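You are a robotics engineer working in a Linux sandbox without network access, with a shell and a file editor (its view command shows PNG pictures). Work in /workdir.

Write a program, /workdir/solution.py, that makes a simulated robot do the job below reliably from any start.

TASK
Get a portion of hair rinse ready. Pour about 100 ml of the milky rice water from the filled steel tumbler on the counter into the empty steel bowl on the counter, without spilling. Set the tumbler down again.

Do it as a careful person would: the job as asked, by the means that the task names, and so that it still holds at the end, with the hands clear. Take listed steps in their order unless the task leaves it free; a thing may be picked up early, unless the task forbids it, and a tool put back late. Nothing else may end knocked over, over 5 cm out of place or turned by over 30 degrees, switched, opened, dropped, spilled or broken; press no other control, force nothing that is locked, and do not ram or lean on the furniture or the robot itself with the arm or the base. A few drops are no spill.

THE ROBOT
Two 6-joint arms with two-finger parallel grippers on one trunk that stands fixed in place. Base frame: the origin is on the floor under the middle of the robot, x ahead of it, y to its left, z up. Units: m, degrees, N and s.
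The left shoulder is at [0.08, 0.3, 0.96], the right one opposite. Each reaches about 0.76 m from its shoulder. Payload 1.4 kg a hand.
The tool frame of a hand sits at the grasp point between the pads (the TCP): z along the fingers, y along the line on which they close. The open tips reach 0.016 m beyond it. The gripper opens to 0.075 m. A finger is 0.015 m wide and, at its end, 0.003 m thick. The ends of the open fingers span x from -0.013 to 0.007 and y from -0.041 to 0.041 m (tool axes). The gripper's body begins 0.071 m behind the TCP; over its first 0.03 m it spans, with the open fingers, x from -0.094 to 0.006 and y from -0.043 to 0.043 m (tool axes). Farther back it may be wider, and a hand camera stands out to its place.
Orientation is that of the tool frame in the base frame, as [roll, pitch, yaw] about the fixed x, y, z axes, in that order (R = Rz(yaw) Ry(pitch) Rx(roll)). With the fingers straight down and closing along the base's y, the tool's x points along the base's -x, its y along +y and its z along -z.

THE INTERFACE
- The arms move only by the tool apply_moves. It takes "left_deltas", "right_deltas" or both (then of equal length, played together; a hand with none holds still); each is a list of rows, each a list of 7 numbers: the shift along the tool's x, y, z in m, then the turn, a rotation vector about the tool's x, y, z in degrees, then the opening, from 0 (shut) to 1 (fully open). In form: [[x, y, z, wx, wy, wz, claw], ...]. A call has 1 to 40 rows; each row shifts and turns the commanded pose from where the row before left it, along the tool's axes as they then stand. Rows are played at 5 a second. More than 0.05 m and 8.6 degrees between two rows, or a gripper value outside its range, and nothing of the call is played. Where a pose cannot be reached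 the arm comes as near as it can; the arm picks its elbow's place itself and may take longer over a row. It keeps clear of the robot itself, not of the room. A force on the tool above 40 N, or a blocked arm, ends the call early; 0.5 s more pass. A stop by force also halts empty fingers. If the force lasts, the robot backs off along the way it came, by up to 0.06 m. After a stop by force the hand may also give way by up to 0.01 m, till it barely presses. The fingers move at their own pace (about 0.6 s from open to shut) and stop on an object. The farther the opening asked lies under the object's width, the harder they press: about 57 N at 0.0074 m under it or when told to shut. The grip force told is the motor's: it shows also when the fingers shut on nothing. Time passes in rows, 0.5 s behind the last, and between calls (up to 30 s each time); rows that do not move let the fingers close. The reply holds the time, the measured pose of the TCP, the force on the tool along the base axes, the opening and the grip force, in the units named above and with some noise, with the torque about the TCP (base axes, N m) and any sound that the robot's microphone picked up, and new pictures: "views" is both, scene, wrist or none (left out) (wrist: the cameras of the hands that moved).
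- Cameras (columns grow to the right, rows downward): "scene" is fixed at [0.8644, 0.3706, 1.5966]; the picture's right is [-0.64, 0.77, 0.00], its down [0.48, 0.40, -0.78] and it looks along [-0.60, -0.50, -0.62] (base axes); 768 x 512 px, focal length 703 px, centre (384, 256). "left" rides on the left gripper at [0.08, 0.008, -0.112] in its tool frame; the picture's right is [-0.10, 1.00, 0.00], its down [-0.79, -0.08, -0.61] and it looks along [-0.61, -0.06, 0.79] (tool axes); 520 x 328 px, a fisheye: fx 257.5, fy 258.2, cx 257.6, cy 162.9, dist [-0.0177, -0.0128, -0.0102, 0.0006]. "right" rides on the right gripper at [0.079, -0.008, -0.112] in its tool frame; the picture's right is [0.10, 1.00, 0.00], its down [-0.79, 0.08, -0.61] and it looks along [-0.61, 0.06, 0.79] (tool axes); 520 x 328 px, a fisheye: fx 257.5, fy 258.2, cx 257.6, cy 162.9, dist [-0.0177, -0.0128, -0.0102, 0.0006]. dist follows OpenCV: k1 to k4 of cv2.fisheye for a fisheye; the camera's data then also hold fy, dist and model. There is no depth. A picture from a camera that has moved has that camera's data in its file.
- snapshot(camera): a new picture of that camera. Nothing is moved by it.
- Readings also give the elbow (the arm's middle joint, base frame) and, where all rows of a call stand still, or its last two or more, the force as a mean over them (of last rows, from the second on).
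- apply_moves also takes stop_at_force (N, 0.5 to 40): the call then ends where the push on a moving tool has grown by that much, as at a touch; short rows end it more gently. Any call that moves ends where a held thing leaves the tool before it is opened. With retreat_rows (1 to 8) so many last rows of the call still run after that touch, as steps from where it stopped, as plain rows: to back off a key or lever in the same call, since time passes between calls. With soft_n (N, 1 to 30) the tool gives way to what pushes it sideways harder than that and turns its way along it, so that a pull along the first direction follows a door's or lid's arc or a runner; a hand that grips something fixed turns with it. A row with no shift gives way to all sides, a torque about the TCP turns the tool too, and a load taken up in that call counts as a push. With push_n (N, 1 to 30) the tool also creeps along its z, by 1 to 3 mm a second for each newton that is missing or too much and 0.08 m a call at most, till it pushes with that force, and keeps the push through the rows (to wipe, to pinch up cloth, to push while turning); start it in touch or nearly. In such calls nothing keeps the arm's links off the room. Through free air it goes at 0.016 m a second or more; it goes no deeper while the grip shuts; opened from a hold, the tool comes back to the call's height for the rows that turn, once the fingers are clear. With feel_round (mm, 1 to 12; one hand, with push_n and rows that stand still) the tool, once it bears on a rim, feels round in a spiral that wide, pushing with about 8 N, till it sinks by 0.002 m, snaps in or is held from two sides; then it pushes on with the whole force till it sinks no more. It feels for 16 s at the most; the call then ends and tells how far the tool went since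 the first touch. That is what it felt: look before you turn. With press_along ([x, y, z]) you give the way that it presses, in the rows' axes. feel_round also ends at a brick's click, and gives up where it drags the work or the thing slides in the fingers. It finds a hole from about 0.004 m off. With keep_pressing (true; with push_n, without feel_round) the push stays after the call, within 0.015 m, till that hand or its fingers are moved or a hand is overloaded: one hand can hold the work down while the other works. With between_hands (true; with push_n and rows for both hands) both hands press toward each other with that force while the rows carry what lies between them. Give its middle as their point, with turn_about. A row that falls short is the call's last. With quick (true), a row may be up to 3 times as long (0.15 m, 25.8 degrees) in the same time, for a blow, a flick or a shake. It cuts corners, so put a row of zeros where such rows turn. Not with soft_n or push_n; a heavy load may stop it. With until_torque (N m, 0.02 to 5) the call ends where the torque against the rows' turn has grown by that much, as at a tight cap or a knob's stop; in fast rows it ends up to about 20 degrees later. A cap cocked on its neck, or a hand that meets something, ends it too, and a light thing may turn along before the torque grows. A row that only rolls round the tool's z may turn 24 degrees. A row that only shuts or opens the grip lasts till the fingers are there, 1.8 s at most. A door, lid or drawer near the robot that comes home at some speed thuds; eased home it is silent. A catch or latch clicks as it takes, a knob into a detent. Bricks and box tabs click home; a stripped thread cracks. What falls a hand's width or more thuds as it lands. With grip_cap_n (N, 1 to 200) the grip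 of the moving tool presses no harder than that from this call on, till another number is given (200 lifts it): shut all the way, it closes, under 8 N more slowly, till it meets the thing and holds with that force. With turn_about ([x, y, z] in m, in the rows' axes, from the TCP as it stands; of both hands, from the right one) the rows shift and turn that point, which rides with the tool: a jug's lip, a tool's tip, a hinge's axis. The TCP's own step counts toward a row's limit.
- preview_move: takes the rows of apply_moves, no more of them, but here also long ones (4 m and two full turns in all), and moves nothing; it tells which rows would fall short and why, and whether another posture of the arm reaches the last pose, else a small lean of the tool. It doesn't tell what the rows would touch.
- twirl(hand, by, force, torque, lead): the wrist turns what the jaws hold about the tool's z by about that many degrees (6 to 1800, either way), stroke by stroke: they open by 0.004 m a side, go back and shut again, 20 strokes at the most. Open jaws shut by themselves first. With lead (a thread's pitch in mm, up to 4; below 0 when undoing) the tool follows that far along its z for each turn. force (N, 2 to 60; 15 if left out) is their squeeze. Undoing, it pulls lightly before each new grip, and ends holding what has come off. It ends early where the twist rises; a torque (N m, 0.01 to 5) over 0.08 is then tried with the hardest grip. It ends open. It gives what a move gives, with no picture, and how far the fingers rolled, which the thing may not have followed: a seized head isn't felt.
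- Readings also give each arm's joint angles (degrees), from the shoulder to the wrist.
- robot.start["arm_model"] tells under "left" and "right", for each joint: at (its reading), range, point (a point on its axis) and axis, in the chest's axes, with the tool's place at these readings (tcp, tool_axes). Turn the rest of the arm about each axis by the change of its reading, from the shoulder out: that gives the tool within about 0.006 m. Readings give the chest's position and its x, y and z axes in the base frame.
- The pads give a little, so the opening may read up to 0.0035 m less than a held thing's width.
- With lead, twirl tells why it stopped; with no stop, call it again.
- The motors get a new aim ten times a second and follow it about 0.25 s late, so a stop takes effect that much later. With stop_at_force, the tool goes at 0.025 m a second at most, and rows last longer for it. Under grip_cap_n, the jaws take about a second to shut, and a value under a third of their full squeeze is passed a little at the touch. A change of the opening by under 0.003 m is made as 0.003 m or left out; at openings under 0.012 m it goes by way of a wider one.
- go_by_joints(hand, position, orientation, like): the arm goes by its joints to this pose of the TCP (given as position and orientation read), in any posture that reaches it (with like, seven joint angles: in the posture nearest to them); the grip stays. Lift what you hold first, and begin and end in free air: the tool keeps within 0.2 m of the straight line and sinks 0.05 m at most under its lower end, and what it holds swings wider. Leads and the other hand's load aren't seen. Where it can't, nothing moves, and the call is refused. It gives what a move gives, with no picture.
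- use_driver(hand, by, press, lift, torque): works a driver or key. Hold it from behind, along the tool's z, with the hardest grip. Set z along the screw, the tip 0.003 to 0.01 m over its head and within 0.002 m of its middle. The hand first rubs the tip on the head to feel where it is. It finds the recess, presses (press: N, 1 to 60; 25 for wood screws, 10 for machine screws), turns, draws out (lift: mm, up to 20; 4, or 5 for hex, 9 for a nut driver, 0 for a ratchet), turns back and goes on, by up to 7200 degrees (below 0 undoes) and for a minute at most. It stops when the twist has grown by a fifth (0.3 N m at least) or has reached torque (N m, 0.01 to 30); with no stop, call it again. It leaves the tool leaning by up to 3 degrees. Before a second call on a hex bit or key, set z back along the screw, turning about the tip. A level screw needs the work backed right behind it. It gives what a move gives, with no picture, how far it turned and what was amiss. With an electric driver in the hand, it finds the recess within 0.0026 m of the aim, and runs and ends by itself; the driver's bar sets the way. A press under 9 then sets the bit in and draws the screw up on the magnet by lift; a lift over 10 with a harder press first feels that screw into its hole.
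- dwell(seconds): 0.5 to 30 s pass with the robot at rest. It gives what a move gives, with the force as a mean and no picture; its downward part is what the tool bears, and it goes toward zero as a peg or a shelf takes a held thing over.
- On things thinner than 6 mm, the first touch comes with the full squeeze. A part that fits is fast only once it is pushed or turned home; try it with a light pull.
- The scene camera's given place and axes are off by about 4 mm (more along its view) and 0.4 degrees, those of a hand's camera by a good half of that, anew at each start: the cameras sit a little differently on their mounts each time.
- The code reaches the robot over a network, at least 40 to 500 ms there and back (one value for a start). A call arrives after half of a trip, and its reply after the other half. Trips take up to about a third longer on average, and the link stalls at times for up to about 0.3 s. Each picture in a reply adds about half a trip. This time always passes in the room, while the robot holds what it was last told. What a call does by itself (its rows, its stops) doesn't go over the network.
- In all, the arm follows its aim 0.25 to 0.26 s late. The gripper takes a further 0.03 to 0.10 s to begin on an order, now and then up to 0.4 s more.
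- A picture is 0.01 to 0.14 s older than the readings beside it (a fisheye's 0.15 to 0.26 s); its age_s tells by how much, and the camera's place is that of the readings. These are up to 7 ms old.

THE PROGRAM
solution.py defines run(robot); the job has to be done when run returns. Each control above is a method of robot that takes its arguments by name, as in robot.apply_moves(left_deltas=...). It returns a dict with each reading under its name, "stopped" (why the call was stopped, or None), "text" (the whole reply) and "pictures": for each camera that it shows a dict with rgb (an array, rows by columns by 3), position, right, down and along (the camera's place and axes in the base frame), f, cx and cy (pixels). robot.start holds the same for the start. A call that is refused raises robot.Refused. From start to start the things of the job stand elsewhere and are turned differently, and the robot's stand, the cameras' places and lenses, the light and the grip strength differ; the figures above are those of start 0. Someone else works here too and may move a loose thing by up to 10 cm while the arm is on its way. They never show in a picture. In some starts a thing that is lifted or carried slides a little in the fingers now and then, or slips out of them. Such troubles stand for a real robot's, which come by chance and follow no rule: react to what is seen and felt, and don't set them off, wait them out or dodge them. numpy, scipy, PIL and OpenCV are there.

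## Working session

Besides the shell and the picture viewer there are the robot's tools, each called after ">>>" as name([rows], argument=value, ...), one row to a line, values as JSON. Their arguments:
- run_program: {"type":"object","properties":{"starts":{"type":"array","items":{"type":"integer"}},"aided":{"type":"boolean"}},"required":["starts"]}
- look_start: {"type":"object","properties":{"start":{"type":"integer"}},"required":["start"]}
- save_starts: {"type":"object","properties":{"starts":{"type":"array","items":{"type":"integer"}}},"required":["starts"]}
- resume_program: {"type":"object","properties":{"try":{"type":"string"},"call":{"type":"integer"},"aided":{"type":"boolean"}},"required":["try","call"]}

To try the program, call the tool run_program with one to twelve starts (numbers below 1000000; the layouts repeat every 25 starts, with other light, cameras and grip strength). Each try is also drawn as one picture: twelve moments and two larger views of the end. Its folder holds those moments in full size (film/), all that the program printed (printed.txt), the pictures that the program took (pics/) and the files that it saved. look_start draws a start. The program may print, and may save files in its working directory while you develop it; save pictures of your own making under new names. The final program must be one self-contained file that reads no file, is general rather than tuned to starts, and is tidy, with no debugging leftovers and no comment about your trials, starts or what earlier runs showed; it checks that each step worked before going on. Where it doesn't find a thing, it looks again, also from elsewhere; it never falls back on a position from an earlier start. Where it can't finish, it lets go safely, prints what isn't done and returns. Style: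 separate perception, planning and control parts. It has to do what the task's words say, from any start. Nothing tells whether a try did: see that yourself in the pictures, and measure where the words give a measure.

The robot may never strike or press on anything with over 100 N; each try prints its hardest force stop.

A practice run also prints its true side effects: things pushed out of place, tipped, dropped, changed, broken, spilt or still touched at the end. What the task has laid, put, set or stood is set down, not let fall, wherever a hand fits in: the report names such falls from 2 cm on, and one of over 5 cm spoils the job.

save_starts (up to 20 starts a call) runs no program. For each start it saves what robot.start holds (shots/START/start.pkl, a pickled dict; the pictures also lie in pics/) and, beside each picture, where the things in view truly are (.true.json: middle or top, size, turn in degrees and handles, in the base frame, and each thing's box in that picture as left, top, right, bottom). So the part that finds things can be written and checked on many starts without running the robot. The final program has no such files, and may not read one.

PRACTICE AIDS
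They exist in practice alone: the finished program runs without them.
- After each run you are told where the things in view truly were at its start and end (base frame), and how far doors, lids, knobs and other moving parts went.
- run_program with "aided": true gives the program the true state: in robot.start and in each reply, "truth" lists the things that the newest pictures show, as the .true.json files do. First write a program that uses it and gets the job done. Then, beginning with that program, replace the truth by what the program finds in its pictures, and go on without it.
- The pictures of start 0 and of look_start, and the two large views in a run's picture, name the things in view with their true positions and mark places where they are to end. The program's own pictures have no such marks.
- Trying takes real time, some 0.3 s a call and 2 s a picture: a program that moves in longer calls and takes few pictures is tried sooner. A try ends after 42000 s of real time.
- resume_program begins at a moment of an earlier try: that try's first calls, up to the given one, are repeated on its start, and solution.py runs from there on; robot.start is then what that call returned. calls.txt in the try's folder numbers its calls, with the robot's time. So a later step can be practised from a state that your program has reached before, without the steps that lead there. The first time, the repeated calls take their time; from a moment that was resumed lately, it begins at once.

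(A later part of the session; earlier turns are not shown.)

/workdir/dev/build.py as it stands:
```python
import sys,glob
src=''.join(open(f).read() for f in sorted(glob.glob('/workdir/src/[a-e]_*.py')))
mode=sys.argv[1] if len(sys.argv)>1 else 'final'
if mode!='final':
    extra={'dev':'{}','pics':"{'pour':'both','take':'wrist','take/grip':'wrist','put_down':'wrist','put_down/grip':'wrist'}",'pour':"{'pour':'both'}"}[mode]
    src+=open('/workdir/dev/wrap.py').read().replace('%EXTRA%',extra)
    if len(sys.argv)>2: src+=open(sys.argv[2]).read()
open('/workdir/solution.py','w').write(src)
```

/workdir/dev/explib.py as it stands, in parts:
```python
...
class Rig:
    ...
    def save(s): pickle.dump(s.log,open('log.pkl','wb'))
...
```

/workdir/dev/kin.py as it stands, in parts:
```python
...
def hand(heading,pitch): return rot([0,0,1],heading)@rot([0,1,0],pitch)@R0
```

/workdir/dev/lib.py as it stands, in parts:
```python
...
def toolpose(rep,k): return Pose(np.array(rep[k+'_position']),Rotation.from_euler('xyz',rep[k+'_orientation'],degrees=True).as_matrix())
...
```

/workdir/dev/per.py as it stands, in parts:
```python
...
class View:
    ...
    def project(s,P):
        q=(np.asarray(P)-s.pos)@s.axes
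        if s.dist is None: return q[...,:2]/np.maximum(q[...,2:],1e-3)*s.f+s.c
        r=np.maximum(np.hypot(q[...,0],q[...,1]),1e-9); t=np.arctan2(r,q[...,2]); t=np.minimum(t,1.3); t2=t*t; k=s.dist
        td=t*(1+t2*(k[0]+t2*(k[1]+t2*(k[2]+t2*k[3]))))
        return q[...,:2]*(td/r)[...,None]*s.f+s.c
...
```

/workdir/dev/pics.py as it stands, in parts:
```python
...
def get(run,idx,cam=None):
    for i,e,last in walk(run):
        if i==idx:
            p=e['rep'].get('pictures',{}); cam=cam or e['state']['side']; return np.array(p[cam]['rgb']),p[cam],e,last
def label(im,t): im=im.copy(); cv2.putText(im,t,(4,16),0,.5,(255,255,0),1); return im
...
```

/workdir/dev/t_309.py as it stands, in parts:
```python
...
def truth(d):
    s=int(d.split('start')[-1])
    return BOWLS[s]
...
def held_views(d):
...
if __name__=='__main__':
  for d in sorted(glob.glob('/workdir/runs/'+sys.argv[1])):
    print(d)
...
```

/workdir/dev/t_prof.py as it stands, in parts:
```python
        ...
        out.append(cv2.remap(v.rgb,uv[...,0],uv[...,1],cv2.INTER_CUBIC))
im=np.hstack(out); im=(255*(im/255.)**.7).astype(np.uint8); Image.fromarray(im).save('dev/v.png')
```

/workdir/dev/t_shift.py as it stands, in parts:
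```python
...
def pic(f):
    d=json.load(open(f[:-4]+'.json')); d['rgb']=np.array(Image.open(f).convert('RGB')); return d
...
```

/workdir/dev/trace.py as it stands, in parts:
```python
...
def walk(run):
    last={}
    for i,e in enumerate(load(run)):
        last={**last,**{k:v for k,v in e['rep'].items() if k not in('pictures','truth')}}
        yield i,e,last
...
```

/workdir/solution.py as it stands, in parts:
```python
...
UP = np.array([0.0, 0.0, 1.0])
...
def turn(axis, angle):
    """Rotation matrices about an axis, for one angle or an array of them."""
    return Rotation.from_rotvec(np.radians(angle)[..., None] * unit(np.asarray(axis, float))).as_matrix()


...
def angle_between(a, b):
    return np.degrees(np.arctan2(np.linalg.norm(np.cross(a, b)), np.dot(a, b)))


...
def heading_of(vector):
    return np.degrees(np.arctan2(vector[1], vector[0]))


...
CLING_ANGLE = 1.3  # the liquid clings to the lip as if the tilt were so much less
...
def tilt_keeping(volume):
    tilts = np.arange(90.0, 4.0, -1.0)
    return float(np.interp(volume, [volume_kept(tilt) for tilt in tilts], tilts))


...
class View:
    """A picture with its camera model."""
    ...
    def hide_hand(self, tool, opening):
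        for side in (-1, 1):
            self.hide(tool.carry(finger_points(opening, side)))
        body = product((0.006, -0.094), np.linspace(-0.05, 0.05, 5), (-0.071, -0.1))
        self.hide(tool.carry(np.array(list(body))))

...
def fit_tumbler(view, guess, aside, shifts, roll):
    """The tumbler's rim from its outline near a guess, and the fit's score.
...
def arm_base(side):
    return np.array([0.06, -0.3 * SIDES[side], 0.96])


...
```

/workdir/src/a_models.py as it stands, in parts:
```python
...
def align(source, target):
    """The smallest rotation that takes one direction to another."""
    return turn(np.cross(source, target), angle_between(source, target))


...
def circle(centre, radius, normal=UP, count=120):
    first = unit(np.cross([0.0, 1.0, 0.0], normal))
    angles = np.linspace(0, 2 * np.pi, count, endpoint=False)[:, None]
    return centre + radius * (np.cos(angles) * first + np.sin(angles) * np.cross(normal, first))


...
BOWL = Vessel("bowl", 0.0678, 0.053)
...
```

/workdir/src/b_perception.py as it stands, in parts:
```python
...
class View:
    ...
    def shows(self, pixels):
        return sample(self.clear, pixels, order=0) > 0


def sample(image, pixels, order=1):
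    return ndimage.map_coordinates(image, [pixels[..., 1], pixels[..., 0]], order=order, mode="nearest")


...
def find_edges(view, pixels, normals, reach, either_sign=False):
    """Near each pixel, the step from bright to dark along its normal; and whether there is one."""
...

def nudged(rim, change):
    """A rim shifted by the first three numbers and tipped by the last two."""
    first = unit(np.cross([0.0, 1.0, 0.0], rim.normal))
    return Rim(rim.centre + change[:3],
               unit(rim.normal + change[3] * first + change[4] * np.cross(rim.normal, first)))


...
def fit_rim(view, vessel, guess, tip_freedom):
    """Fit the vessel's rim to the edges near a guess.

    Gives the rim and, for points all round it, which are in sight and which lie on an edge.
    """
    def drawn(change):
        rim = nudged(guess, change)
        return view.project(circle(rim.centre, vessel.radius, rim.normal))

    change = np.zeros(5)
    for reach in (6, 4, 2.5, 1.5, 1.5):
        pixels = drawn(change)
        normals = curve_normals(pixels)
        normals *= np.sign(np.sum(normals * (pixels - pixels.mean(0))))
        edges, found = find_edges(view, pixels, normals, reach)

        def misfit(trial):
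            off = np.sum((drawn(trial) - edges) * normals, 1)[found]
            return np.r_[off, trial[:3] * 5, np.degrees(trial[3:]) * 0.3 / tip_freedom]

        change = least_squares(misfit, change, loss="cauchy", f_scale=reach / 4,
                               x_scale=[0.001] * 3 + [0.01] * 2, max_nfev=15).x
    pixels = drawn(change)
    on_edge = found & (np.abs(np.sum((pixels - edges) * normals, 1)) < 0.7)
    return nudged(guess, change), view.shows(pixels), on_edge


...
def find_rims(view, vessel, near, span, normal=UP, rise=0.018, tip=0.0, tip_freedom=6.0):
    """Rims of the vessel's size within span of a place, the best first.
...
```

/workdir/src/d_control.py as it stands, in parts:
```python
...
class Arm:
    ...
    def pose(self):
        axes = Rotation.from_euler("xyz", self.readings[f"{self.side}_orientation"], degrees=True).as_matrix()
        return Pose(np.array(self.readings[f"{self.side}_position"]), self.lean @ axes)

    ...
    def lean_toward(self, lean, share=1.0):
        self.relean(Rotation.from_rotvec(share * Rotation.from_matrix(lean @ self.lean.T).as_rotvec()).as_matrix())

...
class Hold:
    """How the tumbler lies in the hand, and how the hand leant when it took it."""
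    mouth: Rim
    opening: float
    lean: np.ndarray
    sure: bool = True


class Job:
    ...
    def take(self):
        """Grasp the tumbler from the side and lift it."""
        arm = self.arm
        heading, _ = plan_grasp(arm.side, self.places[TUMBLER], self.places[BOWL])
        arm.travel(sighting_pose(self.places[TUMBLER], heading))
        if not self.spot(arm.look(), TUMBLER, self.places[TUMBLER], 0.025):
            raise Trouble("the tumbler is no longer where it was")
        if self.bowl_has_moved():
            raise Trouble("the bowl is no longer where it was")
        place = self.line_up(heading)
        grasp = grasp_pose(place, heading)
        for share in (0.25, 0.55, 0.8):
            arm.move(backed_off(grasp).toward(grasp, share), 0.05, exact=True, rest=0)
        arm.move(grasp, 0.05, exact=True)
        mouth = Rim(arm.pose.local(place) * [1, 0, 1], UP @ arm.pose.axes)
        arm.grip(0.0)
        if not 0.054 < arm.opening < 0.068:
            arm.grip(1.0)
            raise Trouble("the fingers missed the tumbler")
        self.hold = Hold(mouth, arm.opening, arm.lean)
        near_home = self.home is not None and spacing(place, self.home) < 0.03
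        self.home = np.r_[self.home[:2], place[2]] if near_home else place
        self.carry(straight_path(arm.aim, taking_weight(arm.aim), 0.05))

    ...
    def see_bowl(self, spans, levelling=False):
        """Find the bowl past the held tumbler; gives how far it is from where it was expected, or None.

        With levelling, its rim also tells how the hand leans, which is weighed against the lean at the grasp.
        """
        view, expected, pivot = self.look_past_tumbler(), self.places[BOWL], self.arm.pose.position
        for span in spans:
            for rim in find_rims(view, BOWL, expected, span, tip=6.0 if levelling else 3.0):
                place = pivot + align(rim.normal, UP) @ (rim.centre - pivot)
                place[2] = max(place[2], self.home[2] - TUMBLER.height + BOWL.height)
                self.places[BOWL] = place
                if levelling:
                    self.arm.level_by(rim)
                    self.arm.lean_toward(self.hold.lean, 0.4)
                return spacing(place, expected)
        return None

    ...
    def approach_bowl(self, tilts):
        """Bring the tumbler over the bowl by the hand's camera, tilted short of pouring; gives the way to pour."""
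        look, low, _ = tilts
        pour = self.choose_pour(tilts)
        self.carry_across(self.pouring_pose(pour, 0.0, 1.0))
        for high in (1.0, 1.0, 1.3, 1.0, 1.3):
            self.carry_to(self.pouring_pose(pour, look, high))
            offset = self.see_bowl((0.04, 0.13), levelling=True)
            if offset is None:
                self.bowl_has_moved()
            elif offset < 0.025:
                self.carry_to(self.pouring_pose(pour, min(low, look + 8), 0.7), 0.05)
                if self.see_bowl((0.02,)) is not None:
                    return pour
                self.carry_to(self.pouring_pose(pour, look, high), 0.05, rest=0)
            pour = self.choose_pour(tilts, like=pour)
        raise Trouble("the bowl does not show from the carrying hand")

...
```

```bash
cd /workdir/dev; cat pics.py | head -30; cat > t_lean3.py <<'E'
from pics import *
import os
def rv(R): return Rotation.from_matrix(R).as_rotvec()
def M(v): return Rotation.from_rotvec(v).as_matrix()
rows=[]
for d in sorted(sum((glob.glob('/workdir/runs/'+a) for a in sys.argv[1:]),[])):
    run=os.path.basename(d)
    if not os.path.exists(d+'/log.pkl'): continue
    L=list(walk(run)); w=0.6 if 'self.hold.lean, 0.4' in open(d+'/solution.py').read() else 1.0
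    for n,(i,e,l) in enumerate(L[:-1]):
        st=e.get('state'); nx=L[n+1][1].get('state')
        if not st or not nx: continue
        k=st['side']
        if e['tag']=='take/grip': g=st['lean']; G=toolpose(l,k); w0=l[k+'_width']; j0=l[k+'_joint angles'][0] if k+'_joint angles' in l else None
        if e['tag'].endswith('approach_bowl/see_bowl') and not np.allclose(st['lean'],nx['lean']): K=toolpose(l,k)
        if e['tag']=='pour' and nx.get('stop_tilt') is not None and st['stop_tilt'] is not None and nx['stop_tilt']>st['stop_tilt']+3:
            P=toolpose(l,k)
            after=[x['state']['held'] for _,x,_ in L[n:] if x.get('state') and x['state']['stop_tilt'] is None]
            if not after or after[0] is None: continue
            real=tilt_keeping(after[0])+CLING_ANGLE
            b=M(rv(st['lean']@g.T)/w)@g
            def tl(lean): return angle_between(lean@P.axes@st['mouth'][1],UP)
            wr=lambda p: heading_of(p.position-0.166*p.axes[:,2]-0.044*p.axes[:,0]-arm_base(k))
            Z=turn(UP,heading_of(K.position-arm_base(k))-heading_of(G.position-arm_base(k))); T=K.axes@G.axes.T
            r=[real-tl(x) for x in (b,g,Z@g@Z.T,T@g@T.T)]
            slid=(w0-l[k+'_width'])*1e3
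            print(run,k[0],'err bowl %+.1f  base %+.1f  swung %+.1f  tool %+.1f  narrowing %.1f'%(*r,slid))
            rows.append(r+[slid])
R=np.array(rows); np.save('/tmp/lean.npy',R)
for name,X in (('all',R),('no slide',R[np.abs(R[:,4])<0.5])):
    print(name,len(X))
    for c,nm in ((1,'base'),(2,'swung'),(3,'tool')):
        print(' ',nm,' '.join('w%.1f: %+.2f sd %.2f max %.1f |'%(w,(e:=w*X[:,0]+(1-w)*X[:,c]).mean(),e.std(),np.abs(e).max()) for w in (0,0.3,0.5,0.6,0.8,1)))
E
python3 t_lean3.py '012*' '013*' '014*' '015*' '016*' '018*'
cd /workdir; python3 - <<'E'
import sys; sys.path.insert(0,'dev')
from t_309 import *
ims=[]
for d in ('017_start307','017_start311','018_start311'):
    for f,v,t,g,tilt in held_views('/workdir/runs/'+d):
        v=S.View(pic(f)); v.hide_hand(t,0.0635)
        r,sc=S.fit_tumbler(v,g,t.axes[:,1],(0.006,0.003,0.008),4.0)
        print(d,f[-13:],round(tilt),round(sc,2),round(S.angle_between(r.normal,g.normal),1),round(1e3*(r.centre-g.centre)@g.normal,1))
        if tilt<36:
            im=cv2.imread(f); cv2.putText(im,d+f[-13:],(5,15),0,0.5,(0,255,0),1); ims.append(im)
while len(ims)%3: ims.append(ims[0]*0)
cv2.imwrite('dev/v.png',np.vstack([np.hstack(ims[i:i+3]) for i in range(0,len(ims),3)]))
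E
```

```text
from trace import *
def get(run,idx,cam=None):
    for i,e,last in walk(run):
        if i==idx:
            p=e['rep'].get('pictures',{}); cam=cam or e['state']['side']; return np.array(p[cam]['rgb']),p[cam],e,last
def label(im,t): im=im.copy(); cv2.putText(im,t,(4,16),0,.5,(255,255,0),1); return im
def crop_at(pic,P,half,size=420):
    v=View(pic); c=v.project(np.asarray(P)); h=half*v.focal[0]/np.linalg.norm(P-v.eye)
    M=np.array([[size/2/h,0,size/2-c[0]*size/2/h],[0,size/2/h,size/2-c[1]*size/2/h]])
    return cv2.warpAffine(np.array(pic['rgb']),M,(size,size),flags=cv2.INTER_CUBIC)
012_start11 l err bowl +0.6  base -0.8  swung -0.0  tool -0.3  narrowing 1.6
012_start24 r err bowl +0.8  base +4.6  swung +1.6  tool +0.5  narrowing 0.1
012_start26 l err bowl -1.0  base +1.3  swung -0.9  tool +1.9  narrowing 0.0
012_start27 l err bowl +1.3  base +0.6  swung +0.9  tool +0.7  narrowing 0.1
012_start28 r err bowl -0.8  base +0.1  swung -0.1  tool -0.3  narrowing 0.0
012_start29 r err bowl +1.5  base +2.8  swung +2.6  tool +2.6  narrowing 1.5
012_start31 l err bowl -0.2  base -1.3  swung -0.7  tool -1.2  narrowing 0.4
012_start32 l err bowl +1.5  base +1.2  swung +0.5  tool +0.8  narrowing 0.4
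012_start33 r err bowl +0.6  base +1.4  swung +1.2  tool -1.4  narrowing 0.2
012_start34 r err bowl -0.5  base +1.6  swung -0.0  tool -1.1  narrowing 0.0
012_start35 r err bowl +0.3  base -0.1  swung +0.8  tool +2.3  narrowing 0.0
012_start36 l err bowl -0.1  base -1.3  swung -0.9  tool -1.0  narrowing 0.0
013_start0 r err bowl -0.3  base +0.4  swung -0.0  tool -0.6  narrowing 0.0
013_start12 l err bowl +2.6  base -1.3  swung +2.8  tool -0.5  narrowing 0.0
013_start17 r err bowl -0.0  base +2.5  swung +0.7  tool -1.9  narrowing 0.2
013_start32 l err bowl +0.7  base +0.5  swung -0.1  tool +0.2  narrowing 0.0
013_start5 r err bowl -0.8  base -1.0  swung -0.9  tool -0.6  narrowing 0.0
014_start1 l err bowl -2.0  base +0.4  swung -1.5  tool +1.0  narrowing 0.0
014_start14 l err bowl +1.4  base -1.6  swung +1.6  tool -1.0  narrowing 0.2
014_start3 r err bowl +0.7  base +0.7  swung +0.4  tool +0.5  narrowing 0.0
014_start32 l err bowl +0.4  base -0.2  swung -0.6  tool -0.4  narrowing 0.0
014_start6 l err bowl +0.4  base -0.7  swung +0.2  tool -0.5  narrowing 0.0
014_start9 r err bowl -3.6  base -1.3  swung -2.7  tool -3.7  narrowing 1.2
014_start9 r err bowl +0.3  base +1.8  swung +0.2  tool -1.0  narrowing 0.0
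015_start100 r err bowl -0.7  base +0.6  swung +0.0  tool -0.5  narrowing 0.0
015_start103 r err bowl -1.2  base -1.1  swung -1.1  tool -1.2  narrowing 0.0
015_start107 l err bowl -1.0  base -1.2  swung -1.7  tool -1.5  narrowing 0.0
015_start109 r err bowl -3.7  base -1.4  swung -2.8  tool -3.8  narrowing 0.7
015_start109 r err bowl +1.4  base +2.3  swung +0.8  tool -0.2  narrowing 0.0
015_start111 l err bowl +0.5  base -0.8  swung -0.2  tool -0.4  narrowing 0.0
015_start114 l err bowl +2.3  base -0.9  swung +2.6  tool -0.4  narrowing 1.3
015_start117 r err bowl +0.1  base +2.8  swung +0.8  tool -2.0  narrowing 0.0
015_start120 r err bowl -0.7  base -1.0  swung -0.6  tool -0.3  narrowing 0.0
015_start122 l err bowl +0.2  base +0.4  swung -0.4  tool +0.2  narrowing 0.0
015_start124 r err bowl +0.6  base +2.0  swung +1.2  tool +0.2  narrowing 0.0
016_start201 l err bowl -1.5  base +0.8  swung -1.5  tool +1.4  narrowing 0.0
016_start202 l err bowl +0.4  base -0.3  swung +0.1  tool -0.1  narrowing 0.0
016_start204 r err bowl -0.1  base +1.4  swung +1.2  tool +1.2  narrowing 0.0
016_start205 r err bowl -1.3  base -1.2  swung -1.1  tool -0.9  narrowing 0.2
016_start206 l err bowl +0.3  base -0.9  swung -0.1  tool -0.7  narrowing 0.2
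016_start208 r err bowl +0.7  base +1.5  swung +1.4  tool -1.3  narrowing 0.0
016_start209 r err bowl +0.5  base +2.8  swung +1.2  tool +0.1  narrowing 0.0
016_start210 r err bowl -1.6  base -2.4  swung -1.4  tool -0.4  narrowing 0.0
016_start212 l err bowl +1.9  base -1.5  swung +1.5  tool -0.2  narrowing 0.3
016_start213 l err bowl -1.3  base +0.2  swung -0.6  tool +0.2  narrowing 0.0
016_start215 l err bowl +0.2  base -0.9  swung -0.3  tool -0.5  narrowing 0.2
016_start216 r err bowl -0.6  base -0.4  swung -0.3  tool -0.3  narrowing 0.3
018_start307 l err bowl +0.1  base -0.4  swung -0.9  tool -0.7  narrowing 0.0
018_start311 l err bowl +0.3  base -0.7  swung -0.2  tool -0.4  narrowing 0.0
018_start324 r err bowl +0.0  base +5.6  swung +2.6  tool +1.5  narrowing 0.0
all 50
  base w0.0: +0.31 sd 1.64 max 5.6 | w0.3: +0.22 sd 1.28 max 3.9 | w0.5: +0.15 sd 1.13 max 2.8 | w0.6: +0.12 sd 1.09 max 2.8 | w0.8: +0.06 sd 1.11 max 3.3 | w1.0: -0.01 sd 1.23 max 3.7 |
  swung w0.0: +0.10 sd 1.25 max 2.8 | w0.3: +0.07 sd 1.21 max 3.1 | w0.5: +0.05 sd 1.19 max 3.3 | w0.6: +0.04 sd 1.19 max 3.4 | w0.8: +0.01 sd 1.21 max 3.5 | w1.0: -0.01 sd 1.23 max 3.7 |
  tool w0.0: -0.32 sd 1.20 max 3.8 | w0.3: -0.22 sd 1.04 max 3.8 | w0.5: -0.16 sd 1.01 max 3.8 | w0.6: -0.13 sd 1.02 max 3.8 | w0.8: -0.07 sd 1.10 max 3.8 | w1.0: -0.01 sd 1.23 max 3.7 |
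no slide 45
  base w0.0: +0.38 sd 1.64 max 5.6 | w0.3: +0.29 sd 1.22 max 3.9 | w0.5: +0.22 sd 1.01 max 2.8 | w0.6: +0.19 sd 0.93 max 2.3 | w0.8: +0.12 sd 0.88 max 1.8 | w1.0: +0.06 sd 0.96 max 2.6 |
  swung w0.0: +0.13 sd 1.06 max 2.8 | w0.3: +0.10 sd 0.98 max 2.7 | w0.5: +0.09 sd 0.95 max 2.7 | w0.6: +0.08 sd 0.94 max 2.7 | w0.8: +0.07 sd 0.94 max 2.6 | w1.0: +0.06 sd 0.96 max 2.6 |
  tool w0.0: -0.23 sd 0.94 max 2.3 | w0.3: -0.14 sd 0.71 max 1.7 | w0.5: -0.09 sd 0.66 max 1.3 | w0.6: -0.06 sd 0.68 max 1.4 | w0.8: +0.00 sd 0.79 max 2.0 | w1.0: +0.06 sd 0.96 max 2.6 |
017_start307 /145_left.png 33 0.78 1.3 2.4
017_start307 /147_left.png 44 0.78 0.7 2.5
017_start307 /156_left.png 35 0.81 0.3 2.1
017_start311 /109_left.png 30 0.78 1.1 3.7
017_start311 /111_left.png 38 0.82 1.1 3.6
017_start311 /121_left.png 30 0.78 1.2 3.7
018_start311 /073_left.png 30 0.69 2.7 -15.7
018_start311 /116_left.png 30 0.79 0.8 0.7
018_start311 /118_left.png 39 0.82 1.1 0.6
018_start311 /119_left.png 39 0.84 1.5 0.6
018_start311 /120_left.png 39 0.81 1.4 0.6
018_start311 /124_left.png 41 0.78 1.2 0.6
018_start311 /125_left.png 30 0.78 0.4 0.7
018_start311 /126_left.png 30 0.77 0.4 0.7
```

View /workdir/dev/v.png

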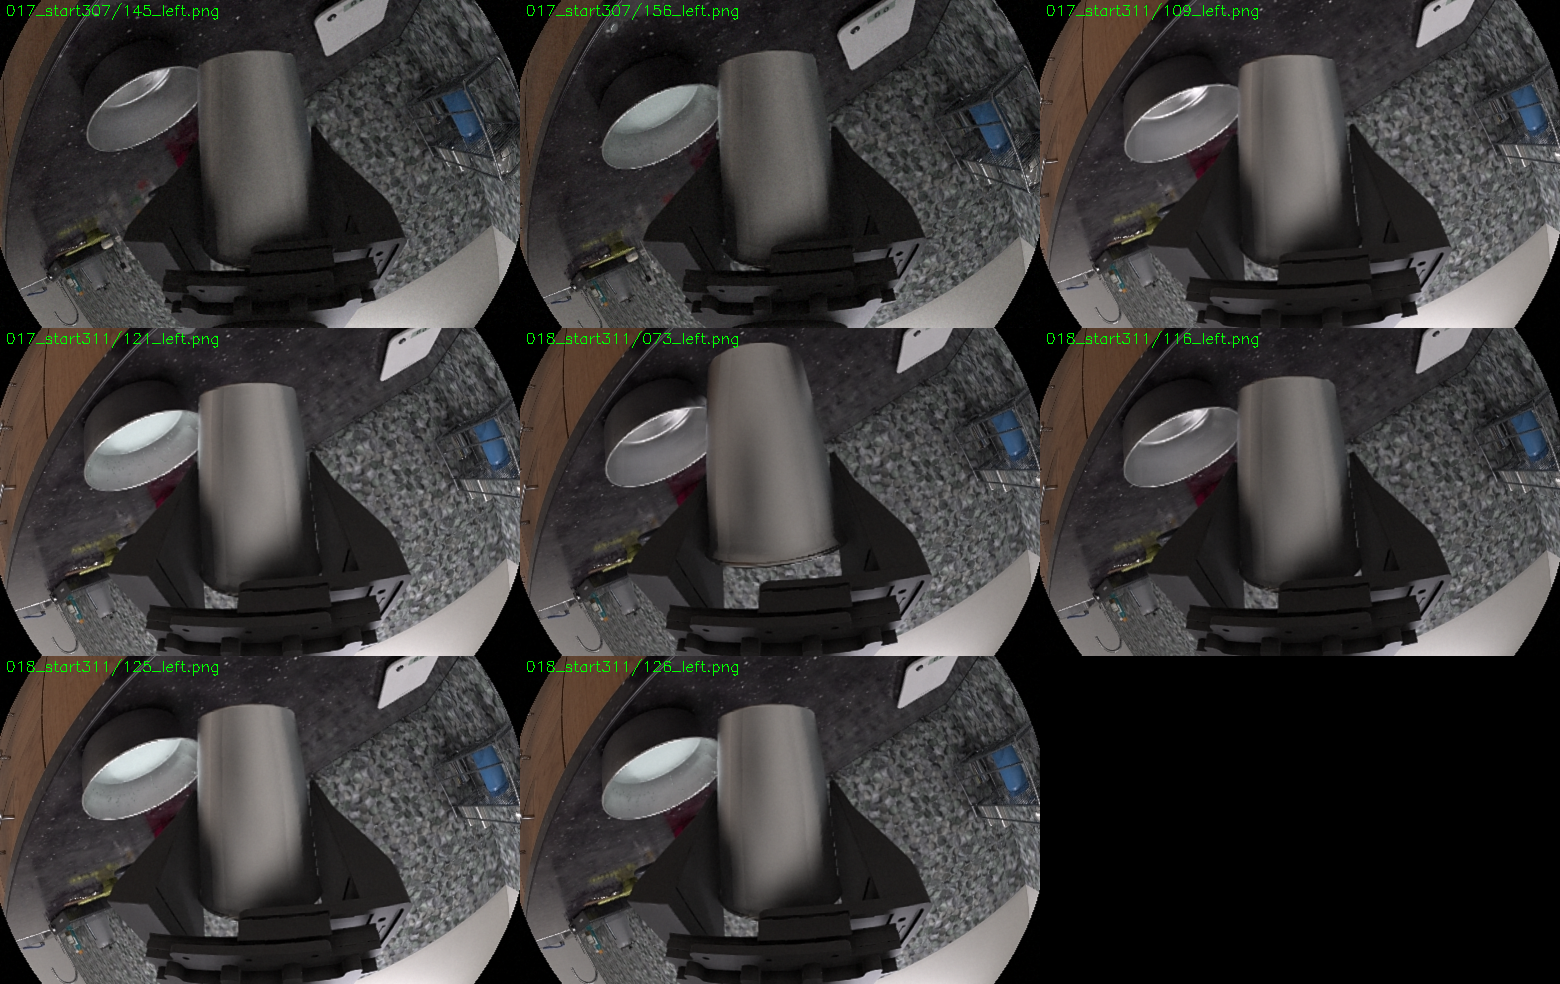

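```bash
cd /workdir/dev; python3 - <<'E'
from pics import *
ims=[]
for run in ('012_start11','012_start29','014_start9','015_start109','015_start114'):
    print(run)
    out=[];snaps=[]
    for i,e,l in walk(run):
        st=e.get('state')
        if not st or st['mouth'] is None: continue
        k=st['side']
        if 'put_down' in e['tag']:
            if any('pour' in o for o in out): break
            continue
        P=toolpose(l,k); t=angle_between(st['lean']@P.axes@st['mouth'][1],UP)
        if e['kind']=='snap': snaps.append(i); out.append('[pic]')
        else: out.append('%s %.0f° w%.1f'%(e['tag'].split('/')[-1][:4],t,l[k+'_width']*1e3))
        aside=np.degrees(np.arcsin(P.axes[2,1]))
    print('  ',' | '.join(out), 'F',l[k+'_grip_force'])
    for i in snaps[-2:]: ims.append(label(get(run,i)[0],f'{run} {i}')[:,100:450])
for f in ('040','050'): ims.append(label(cv2.imread(f'/workdir/runs/017_start324/pics/{f}_right.png')[:,:,::-1].copy(),f)[:,100:450])
cv2.imwrite('v.png',np.vstack([np.hstack(ims[i:i+4]) for i in range(0,12,4)])[:,:,::-1])
E
```

```text
012_start11
   take 2° w63.1 | take 2° w63.1 | appr 2° w61.7 | appr 31° w61.7 | [pic] | appr 40° w61.7 | [pic] | pour 40° w61.7 | pour 40° w61.7 | pour 67° w61.5 | pour 73° w61.5 | pour 73° w61.5 | pour 42° w61.5 | pour 31° w61.5 | [pic] F 43.9
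012_start29
   take 2° w64.4 | appr 2° w63.6 | appr 28° w63.6 | [pic] | appr 38° w63.6 | [pic] | pour 38° w63.6 | pour 38° w63.6 | pour 66° w63.2 | pour 71° w63.2 | pour 71° w63.2 | pour 39° w63.2 | pour 29° w63.2 | [pic] F 43.5
014_start9
   take 1° w63.2 | appr 2° w65.6 | take 1° w63.6 | appr 2° w66.0 | take 2° w63.6 | appr 2° w66.0 | take 2° w64.8 | appr 2° w64.4 | appr 32° w63.6 | [pic] | appr 40° w63.6 | [pic] | pour 41° w63.6 | pour 41° w63.6 | pour 68° w63.6 | pour 74° w63.6 | pour 74° w63.6 | pour 42° w63.6 | pour 31° w63.6 | [pic] F 45.5
015_start109
   take 1° w63.8 | appr 2° w63.1 | appr 29° w63.1 | [pic] | appr 37° w63.1 | [pic] | pour 38° w63.1 | pour 37° w63.1 | pour 65° w63.1 | pour 71° w63.1 | pour 71° w63.1 | pour 38° w63.1 | pour 29° w63.1 | [pic] F 48.8
015_start114
   take 2° w64.3 | appr 3° w63.0 | appr 31° w63.0 | [pic] | appr 40° w63.0 | [pic] | pour 41° w63.0 | pour 41° w63.0 | pour 69° w63.0 | pour 74° w63.0 | pour 74° w63.0 | pour 42° w63.0 | pour 32° w63.0 | [pic] F 46.1
```

View /workdir/dev/v.png

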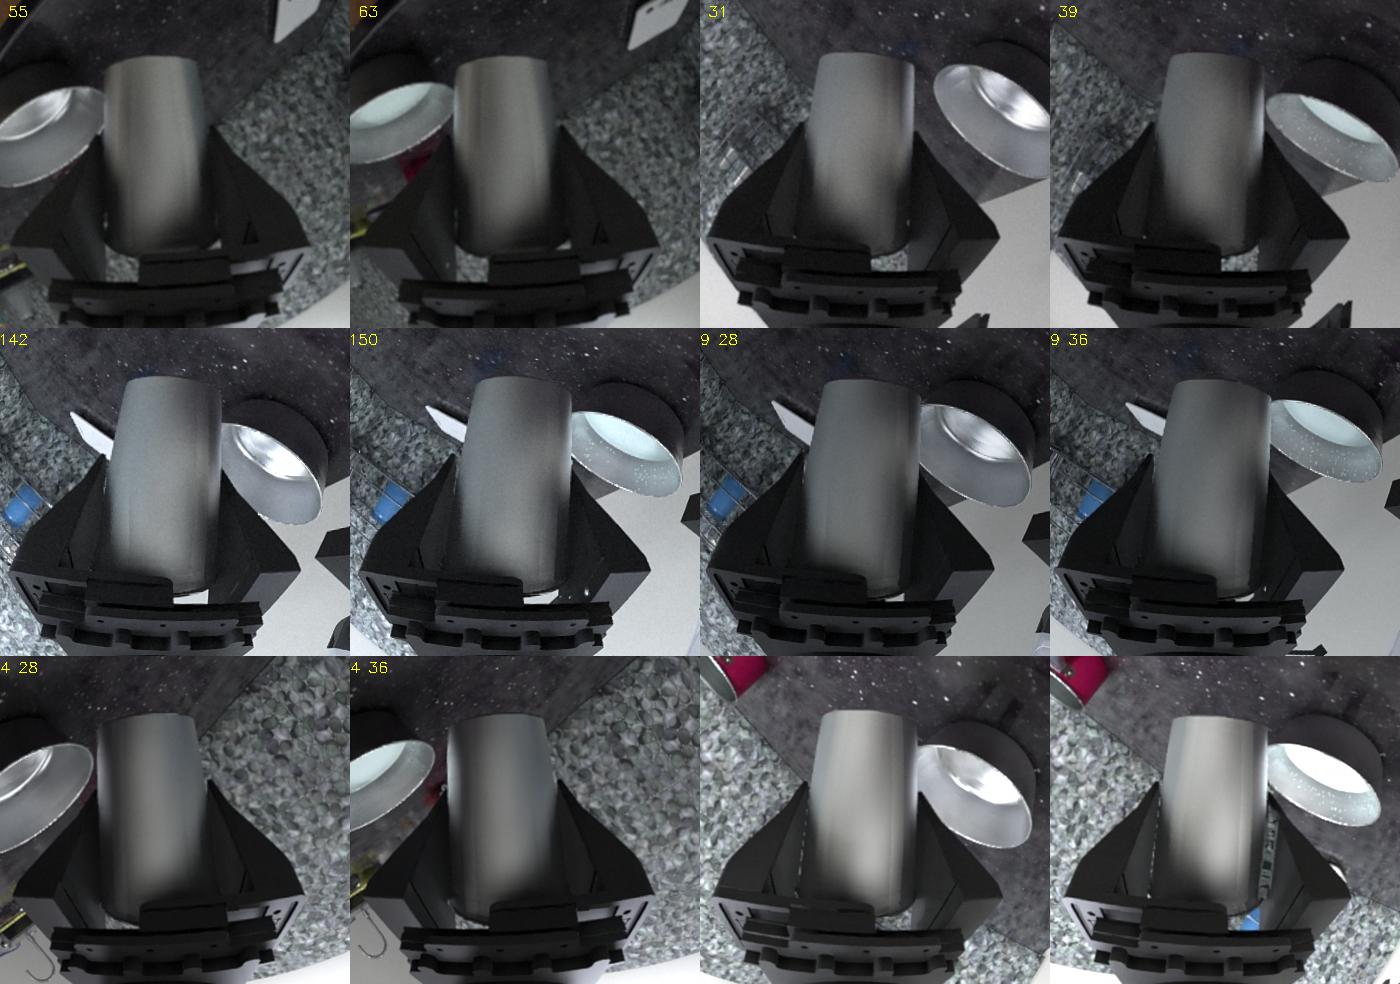

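```bash
cd /workdir; cat > dev/t_309b.py <<'E'
import sys; sys.path.insert(0,'/workdir/dev')
from t_309 import *
fit=S.fit_rim; got=[]
def spy(*a):
    r=fit(*a); got.append(r); return r
S.fit_rim=spy
ims=[]
d='/workdir/runs/017_start309'
for f,v,t,g,tilt in list(held_views(d))[:11]:
    got.clear(); near=np.r_[truth(d),S.BOWL.top+0.004]
    rims=S.find_rims(v,S.BOWL,near,0.04,tip=6.0)
    print(f[-13:],len(rims),' | '.join('on %.2f r %.2f t %+.1f d %s'%(on.mean(),on.sum()/ins.sum(),S.angle_between(g.normal,r.normal)-tilt,np.round(1e3*(t.position+S.align(r.normal,S.UP)@(r.centre-t.position)-near)).astype(int)) for r,ins,on in sorted(got,key=lambda x:-x[2].mean())[:3]))
    r,ins,on=max(got,key=lambda x:x[2].mean())
    im=cv2.resize(cv2.imread(f)[60:210,295:455],None,fx=3,fy=3,interpolation=cv2.INTER_CUBIC)
    for p,a,b in zip(v.project(S.circle(r.centre,S.BOWL.radius,r.normal)),ins,on):
        cv2.circle(im,(int((p[0]-295+.5)*3),int((p[1]-60+.5)*3)),1,(0,255,0) if b else (0,0,255) if a else (255,0,0),-1)
    ims.append(im)
ims.append(cv2.resize(cv2.imread(d+'/pics/034_right.png')[60:210,295:455],None,fx=3,fy=3,interpolation=cv2.INTER_CUBIC))
cv2.imwrite('/workdir/dev/v.png',np.vstack([np.hstack(ims[i:i+4]) for i in range(0,12,4)]))
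E
python3 dev/t_309b.py
```

```text
034_right.png 0 on 0.36 r 0.41 t -3.3 d [-9 34  3] | on 0.33 r 0.51 t +2.2 d [-3  1  8] | on 0.32 r 0.49 t +2.2 d [-3  1  8]
037_right.png 0 on 0.30 r 0.36 t -1.2 d [-6 20  4] | on 0.30 r 0.36 t -1.0 d [-6 20  4] | on 0.30 r 0.49 t +2.4 d [-3  2  7]
040_right.png 0 on 0.37 r 0.50 t +2.3 d [  1 -16  19] | on 0.37 r 0.50 t +2.3 d [  1 -16  19] | on 0.35 r 0.47 t -0.7 d [-3 13  7]
043_right.png 0 on 0.29 r 0.36 t -1.9 d [-6 19  6] | on 0.29 r 0.48 t +1.8 d [-2  0  9] | on 0.28 r 0.35 t -2.0 d [-6 19  6]
046_right.png 5 on 0.58 r 0.64 t +2.4 d [0 0 7] | on 0.58 r 0.64 t +2.4 d [0 0 7] | on 0.58 r 0.64 t +2.4 d [0 0 7]
049_right.png 0 on 0.34 r 0.34 t -5.1 d [-11  51  -5] | on 0.33 r 0.44 t -1.0 d [-6 14  4] | on 0.33 r 0.53 t +2.5 d [-3  2  6]
087_right.png 0 on 0.32 r 0.38 t -2.4 d [-7 26  4] | on 0.32 r 0.50 t +2.2 d [-3  1  8] | on 0.32 r 0.49 t +2.3 d [-2  1  8]
090_right.png 0 on 0.30 r 0.52 t +0.8 d [-2 -2 12] | on 0.29 r 0.35 t -1.6 d [-6 20  5] | on 0.29 r 0.39 t -1.2 d [-6 18  6]
093_right.png 4 on 0.44 r 0.60 t +2.5 d [0 0 6] | on 0.44 r 0.60 t +2.5 d [0 0 6] | on 0.44 r 0.60 t +2.5 d [0 0 6]
095_right.png 2 on 0.38 r 0.38 t -5.1 d [-10  54  -4] | on 0.34 r 0.57 t +2.2 d [-4  2  7] | on 0.34 r 0.57 t +2.2 d [-4  2  7]
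106_right.png 3 on 0.55 r 0.65 t +2.6 d [-2  3  4] | on 0.55 r 0.65 t +2.6 d [-2  3  4] | on 0.55 r 0.65 t +2.6 d [-2  3  4]
```

View /workdir/dev/v.png

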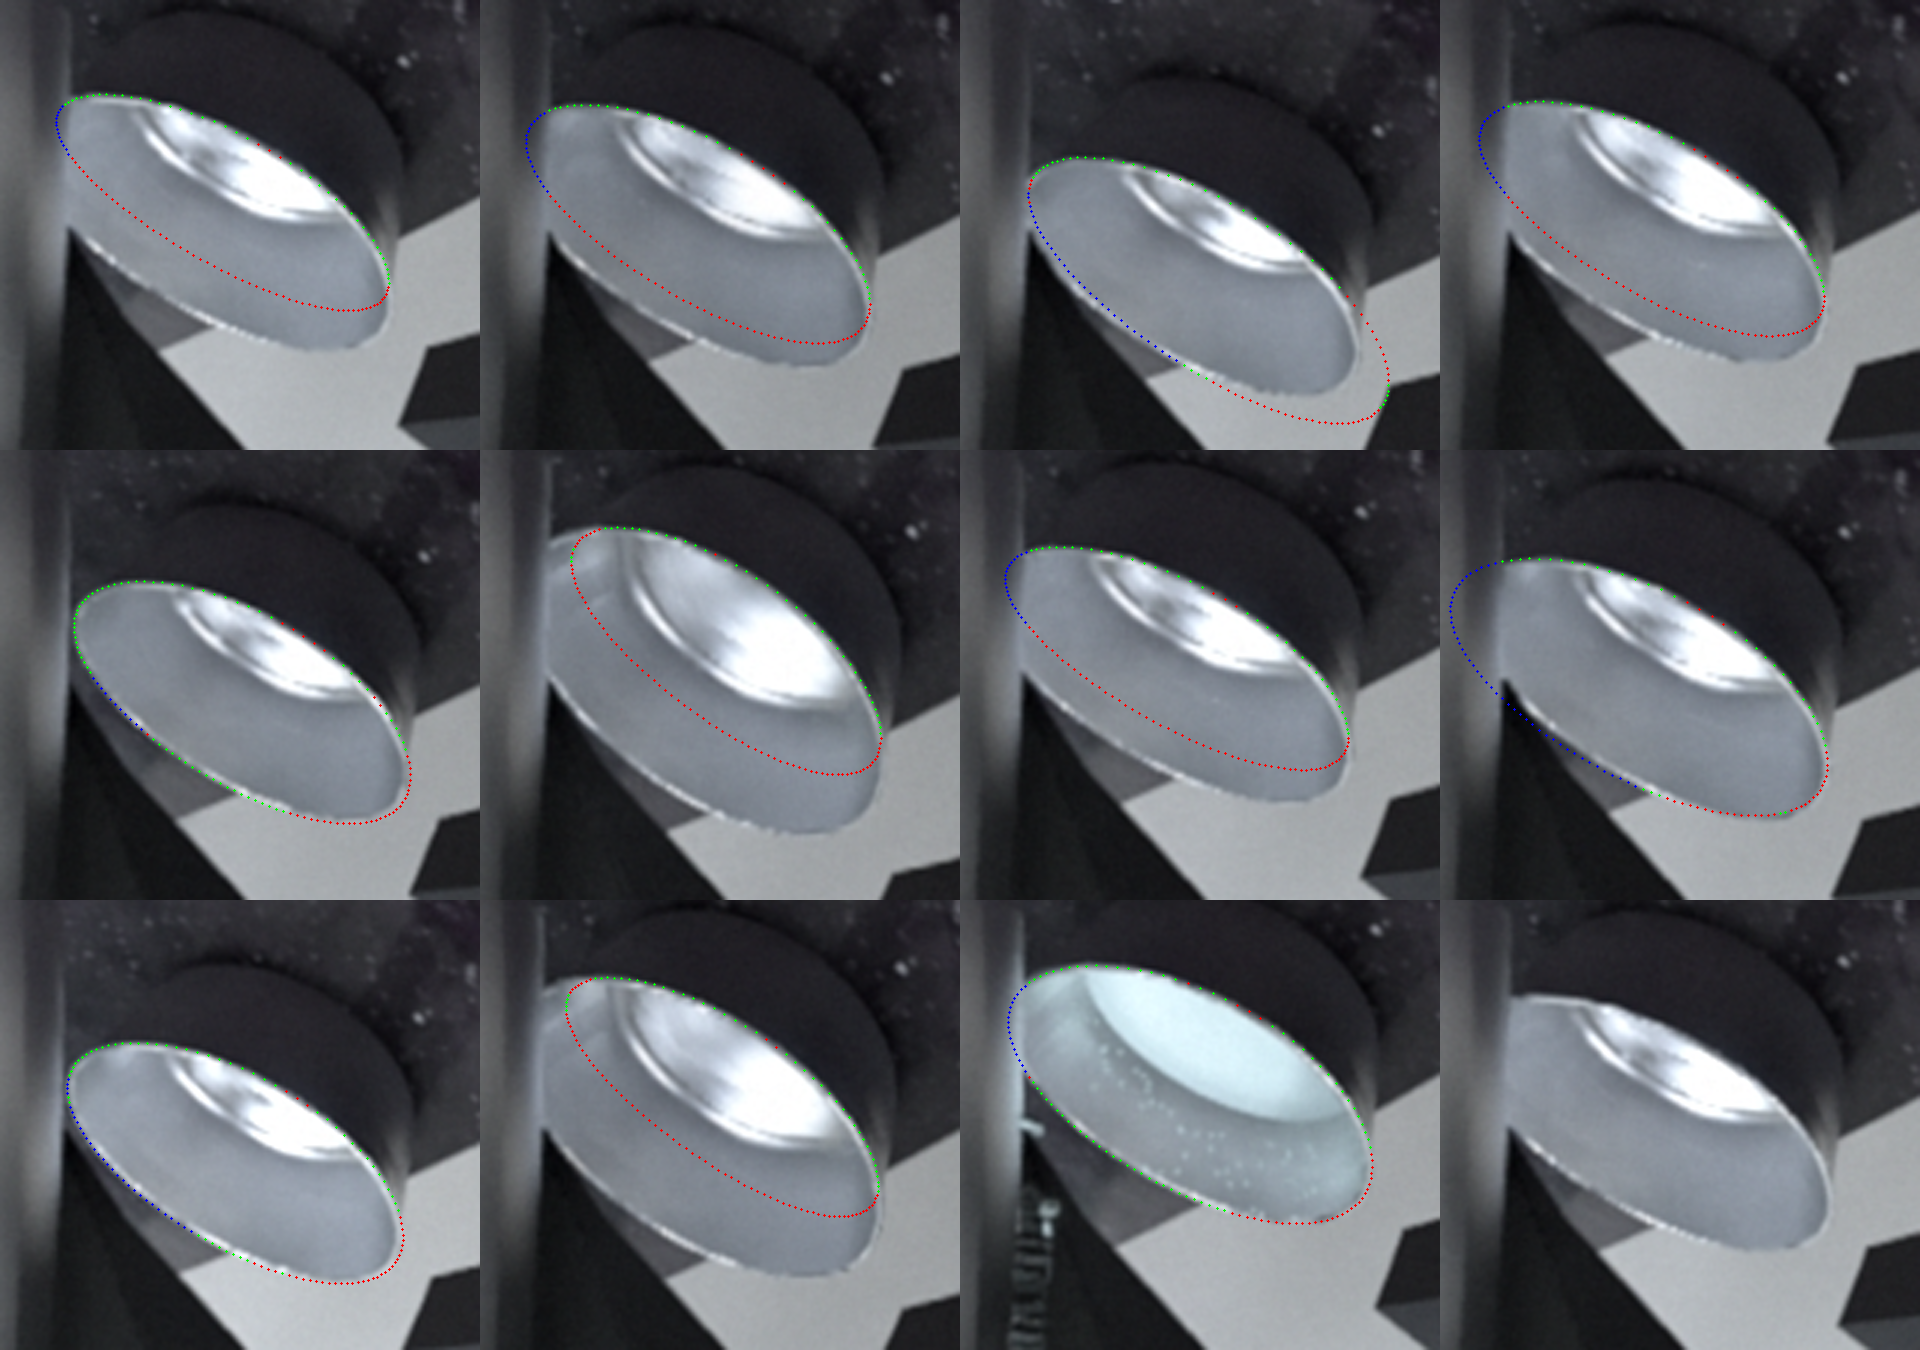

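```bash
cd /workdir; python3 - <<'E'
p='src/b_perception.py'; s=open(p).read()
s=s.replace('''def nudged(rim, change):''','''def backlit_edge(view, pixels, normals):
    """Which points round a rim lie on an unbroken step up to a lighter background.

    Such a step may show at either side of the rim's shiny bead.
    """
    bead = pixels - 0.6 * normals
    edges, found = find_edges(view, bead, -normals, 2.0)
    lighter = sample(view.soft, bead + 3.5 * normals) > sample(view.soft, bead - 3.5 * normals) + 0.04
    return ndimage.grey_opening(found & lighter & (np.linalg.norm(edges - bead, axis=1) < 1.4), 7, mode="wrap")


def nudged(rim, change):''')
s=s.replace('''    return nudged(guess, change), view.shows(pixels), on_edge
''','''    return nudged(guess, change), view.shows(pixels), on_edge | backlit_edge(view, pixels, normals)
''')
open(p,'w').write(s)
p='src/d_control.py'; s=open(p).read()
s=s.replace('''    """How the tumbler lies in the hand, and how the hand leant when it took it."""
    mouth: Rim
    opening: float
    lean: np.ndarray
    sure: bool = True
''','''    """How the tumbler lies in the hand, and how the hand pointed and leant when it took it."""
    mouth: Rim
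    opening: float
    axes: np.ndarray
    lean: np.ndarray
    sure: bool = True

    def lean_at(self, pose):
        """The lean of the grasp if it has turned along with the hand."""
        turned = pose.axes @ self.axes.T
        return turned @ self.lean @ turned.T
''')
s=s.replace("Hold(mouth, arm.opening, arm.lean)","Hold(mouth, arm.opening, arm.pose.axes, arm.lean)")
s=s.replace("self.arm.lean_toward(self.hold.lean, 0.4)","self.arm.lean_toward(self.hold.lean_at(self.arm.pose), 0.5)")
s=s.replace("min(low, look + 8), 0.7), 0.05)","min(low, look + 8), high - 0.3), 0.05)")
open(p,'w').write(s)
E
python3 dev/build.py final; diff solution.py dev/final_017.py | head -60; python3 dev/t_309b.py; nproc; cat dev/lib.py | head -30; ls shots | wc -l
```

```text
262,272d261
< def backlit_edge(view, pixels, normals):
<     """Which points round a rim lie on an unbroken step up to a lighter background.
< 
<     Such a step may show at either side of the rim's shiny bead.
<     """
<     bead = pixels - 0.6 * normals
<     edges, found = find_edges(view, bead, -normals, 2.0)
<     lighter = sample(view.soft, bead + 3.5 * normals) > sample(view.soft, bead - 3.5 * normals) + 0.04
<     return ndimage.grey_opening(found & lighter & (np.linalg.norm(edges - bead, axis=1) < 1.4), 7, mode="wrap")
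< 
< 
323c312
<     return nudged(guess, change), view.shows(pixels), on_edge | backlit_edge(view, pixels, normals)
---
>     return nudged(guess, change), view.shows(pixels), on_edge
869c858
<     """How the tumbler lies in the hand, and how the hand pointed and leant when it took it."""
---
>     """How the tumbler lies in the hand, and how the hand leant when it took it."""
872d860
<     axes: np.ndarray
876,880d863
<     def lean_at(self, pose):
<         """The lean of the grasp if it has turned along with the hand."""
<         turned = pose.axes @ self.axes.T
<         return turned @ self.lean @ turned.T
< 
1105c1088
<         self.hold = Hold(mouth, arm.opening, arm.pose.axes, arm.lean)
---
>         self.hold = Hold(mouth, arm.opening, arm.lean)
1201c1184
<                     self.arm.lean_toward(self.hold.lean_at(self.arm.pose), 0.5)
---
>                     self.arm.lean_toward(self.hold.lean, 0.4)
1225c1208
<                 self.carry_to(self.pouring_pose(pour, min(low, look + 8), high - 0.3), 0.05)
---
>                 self.carry_to(self.pouring_pose(pour, min(low, look + 8), 0.7), 0.05)
034_right.png 2 on 0.47 r 0.73 t +2.2 d [-3  1  8] | on 0.46 r 0.71 t +2.2 d [-3  1  8] | on 0.36 r 0.41 t -3.3 d [-9 34  3]
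037_right.png 2 on 0.44 r 0.72 t +2.4 d [-3  2  7] | on 0.44 r 0.72 t +2.4 d [-3  2  7] | on 0.30 r 0.36 t -1.2 d [-6 20  4]
040_right.png 0 on 0.37 r 0.50 t +2.3 d [  1 -16  19] | on 0.37 r 0.50 t +2.3 d [  1 -16  19] | on 0.35 r 0.47 t -0.7 d [-3 13  7]
043_right.png 1 on 0.50 r 0.82 t +1.8 d [-2  0  9] | on 0.29 r 0.36 t -1.9 d [-6 19  6] | on 0.28 r 0.35 t -2.0 d [-6 19  6]
046_right.png 5 on 0.72 r 0.79 t +2.4 d [0 0 7] | on 0.72 r 0.79 t +2.4 d [0 0 7] | on 0.72 r 0.79 t +2.4 d [0 0 7]
049_right.png 2 on 0.48 r 0.77 t +2.5 d [-3  2  6] | on 0.42 r 0.64 t +0.9 d [-5  7  5] | on 0.39 r 0.52 t -1.0 d [-6 14  4]
087_right.png 2 on 0.49 r 0.78 t +2.2 d [-3  1  8] | on 0.43 r 0.68 t +2.3 d [-2  1  8] | on 0.32 r 0.38 t -2.4 d [-7 26  4]
090_right.png 1 on 0.47 r 0.83 t +0.8 d [-2 -2 12] | on 0.29 r 0.35 t -1.6 d [-6 20  5] | on 0.29 r 0.39 t -1.2 d [-6 18  6]
093_right.png 4 on 0.57 r 0.78 t +2.5 d [0 0 6] | on 0.57 r 0.78 t +2.5 d [0 0 6] | on 0.57 r 0.78 t +2.5 d [0 0 6]
095_right.png 2 on 0.49 r 0.82 t +2.2 d [-4  2  7] | on 0.49 r 0.82 t +2.2 d [-4  2  7] | on 0.38 r 0.38 t -5.1 d [-10  54  -4]
106_right.png 3 on 0.62 r 0.73 t +2.6 d [-2  3  4] | on 0.62 r 0.73 t +2.6 d [-2  3  4] | on 0.62 r 0.73 t +2.6 d [-2  3  4]
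2
import sys,pickle,glob,time,json
_src=''.join(open(f).read() for f in sorted(glob.glob('/workdir/src/[a-e]_*.py')))
exec(compile(_src,'sol','exec'))
np.set_printoptions(precision=4,suppress=True,linewidth=200)
def truth(rep,name): return [t for t in rep['truth'] if name in t['name']][0]
def toolpose(rep,k): return Pose(np.array(rep[k+'_position']),Rotation.from_euler('xyz',rep[k+'_orientation'],degrees=True).as_matrix())
def draw(rgb,groups,k=2):
    im=cv2.resize(np.asarray(rgb),None,fx=k,fy=k,interpolation=cv2.INTER_CUBIC)
    for px,col in groups:
        for u in np.reshape(px,(-1,2)): cv2.circle(im,tuple(((u+.5)*k-.5).round().astype(int).tolist()),1,col,-1)
    return im
def tile(ims,cols,out='/workdir/dev/v.png'):
    ims=list(ims)
    while len(ims)%cols: ims.append(np.zeros_like(ims[0]))
    cv2.imwrite(out,np.vstack([np.hstack(ims[i:i+cols]) for i in range(0,len(ims),cols)])[...,::-1])
40
```

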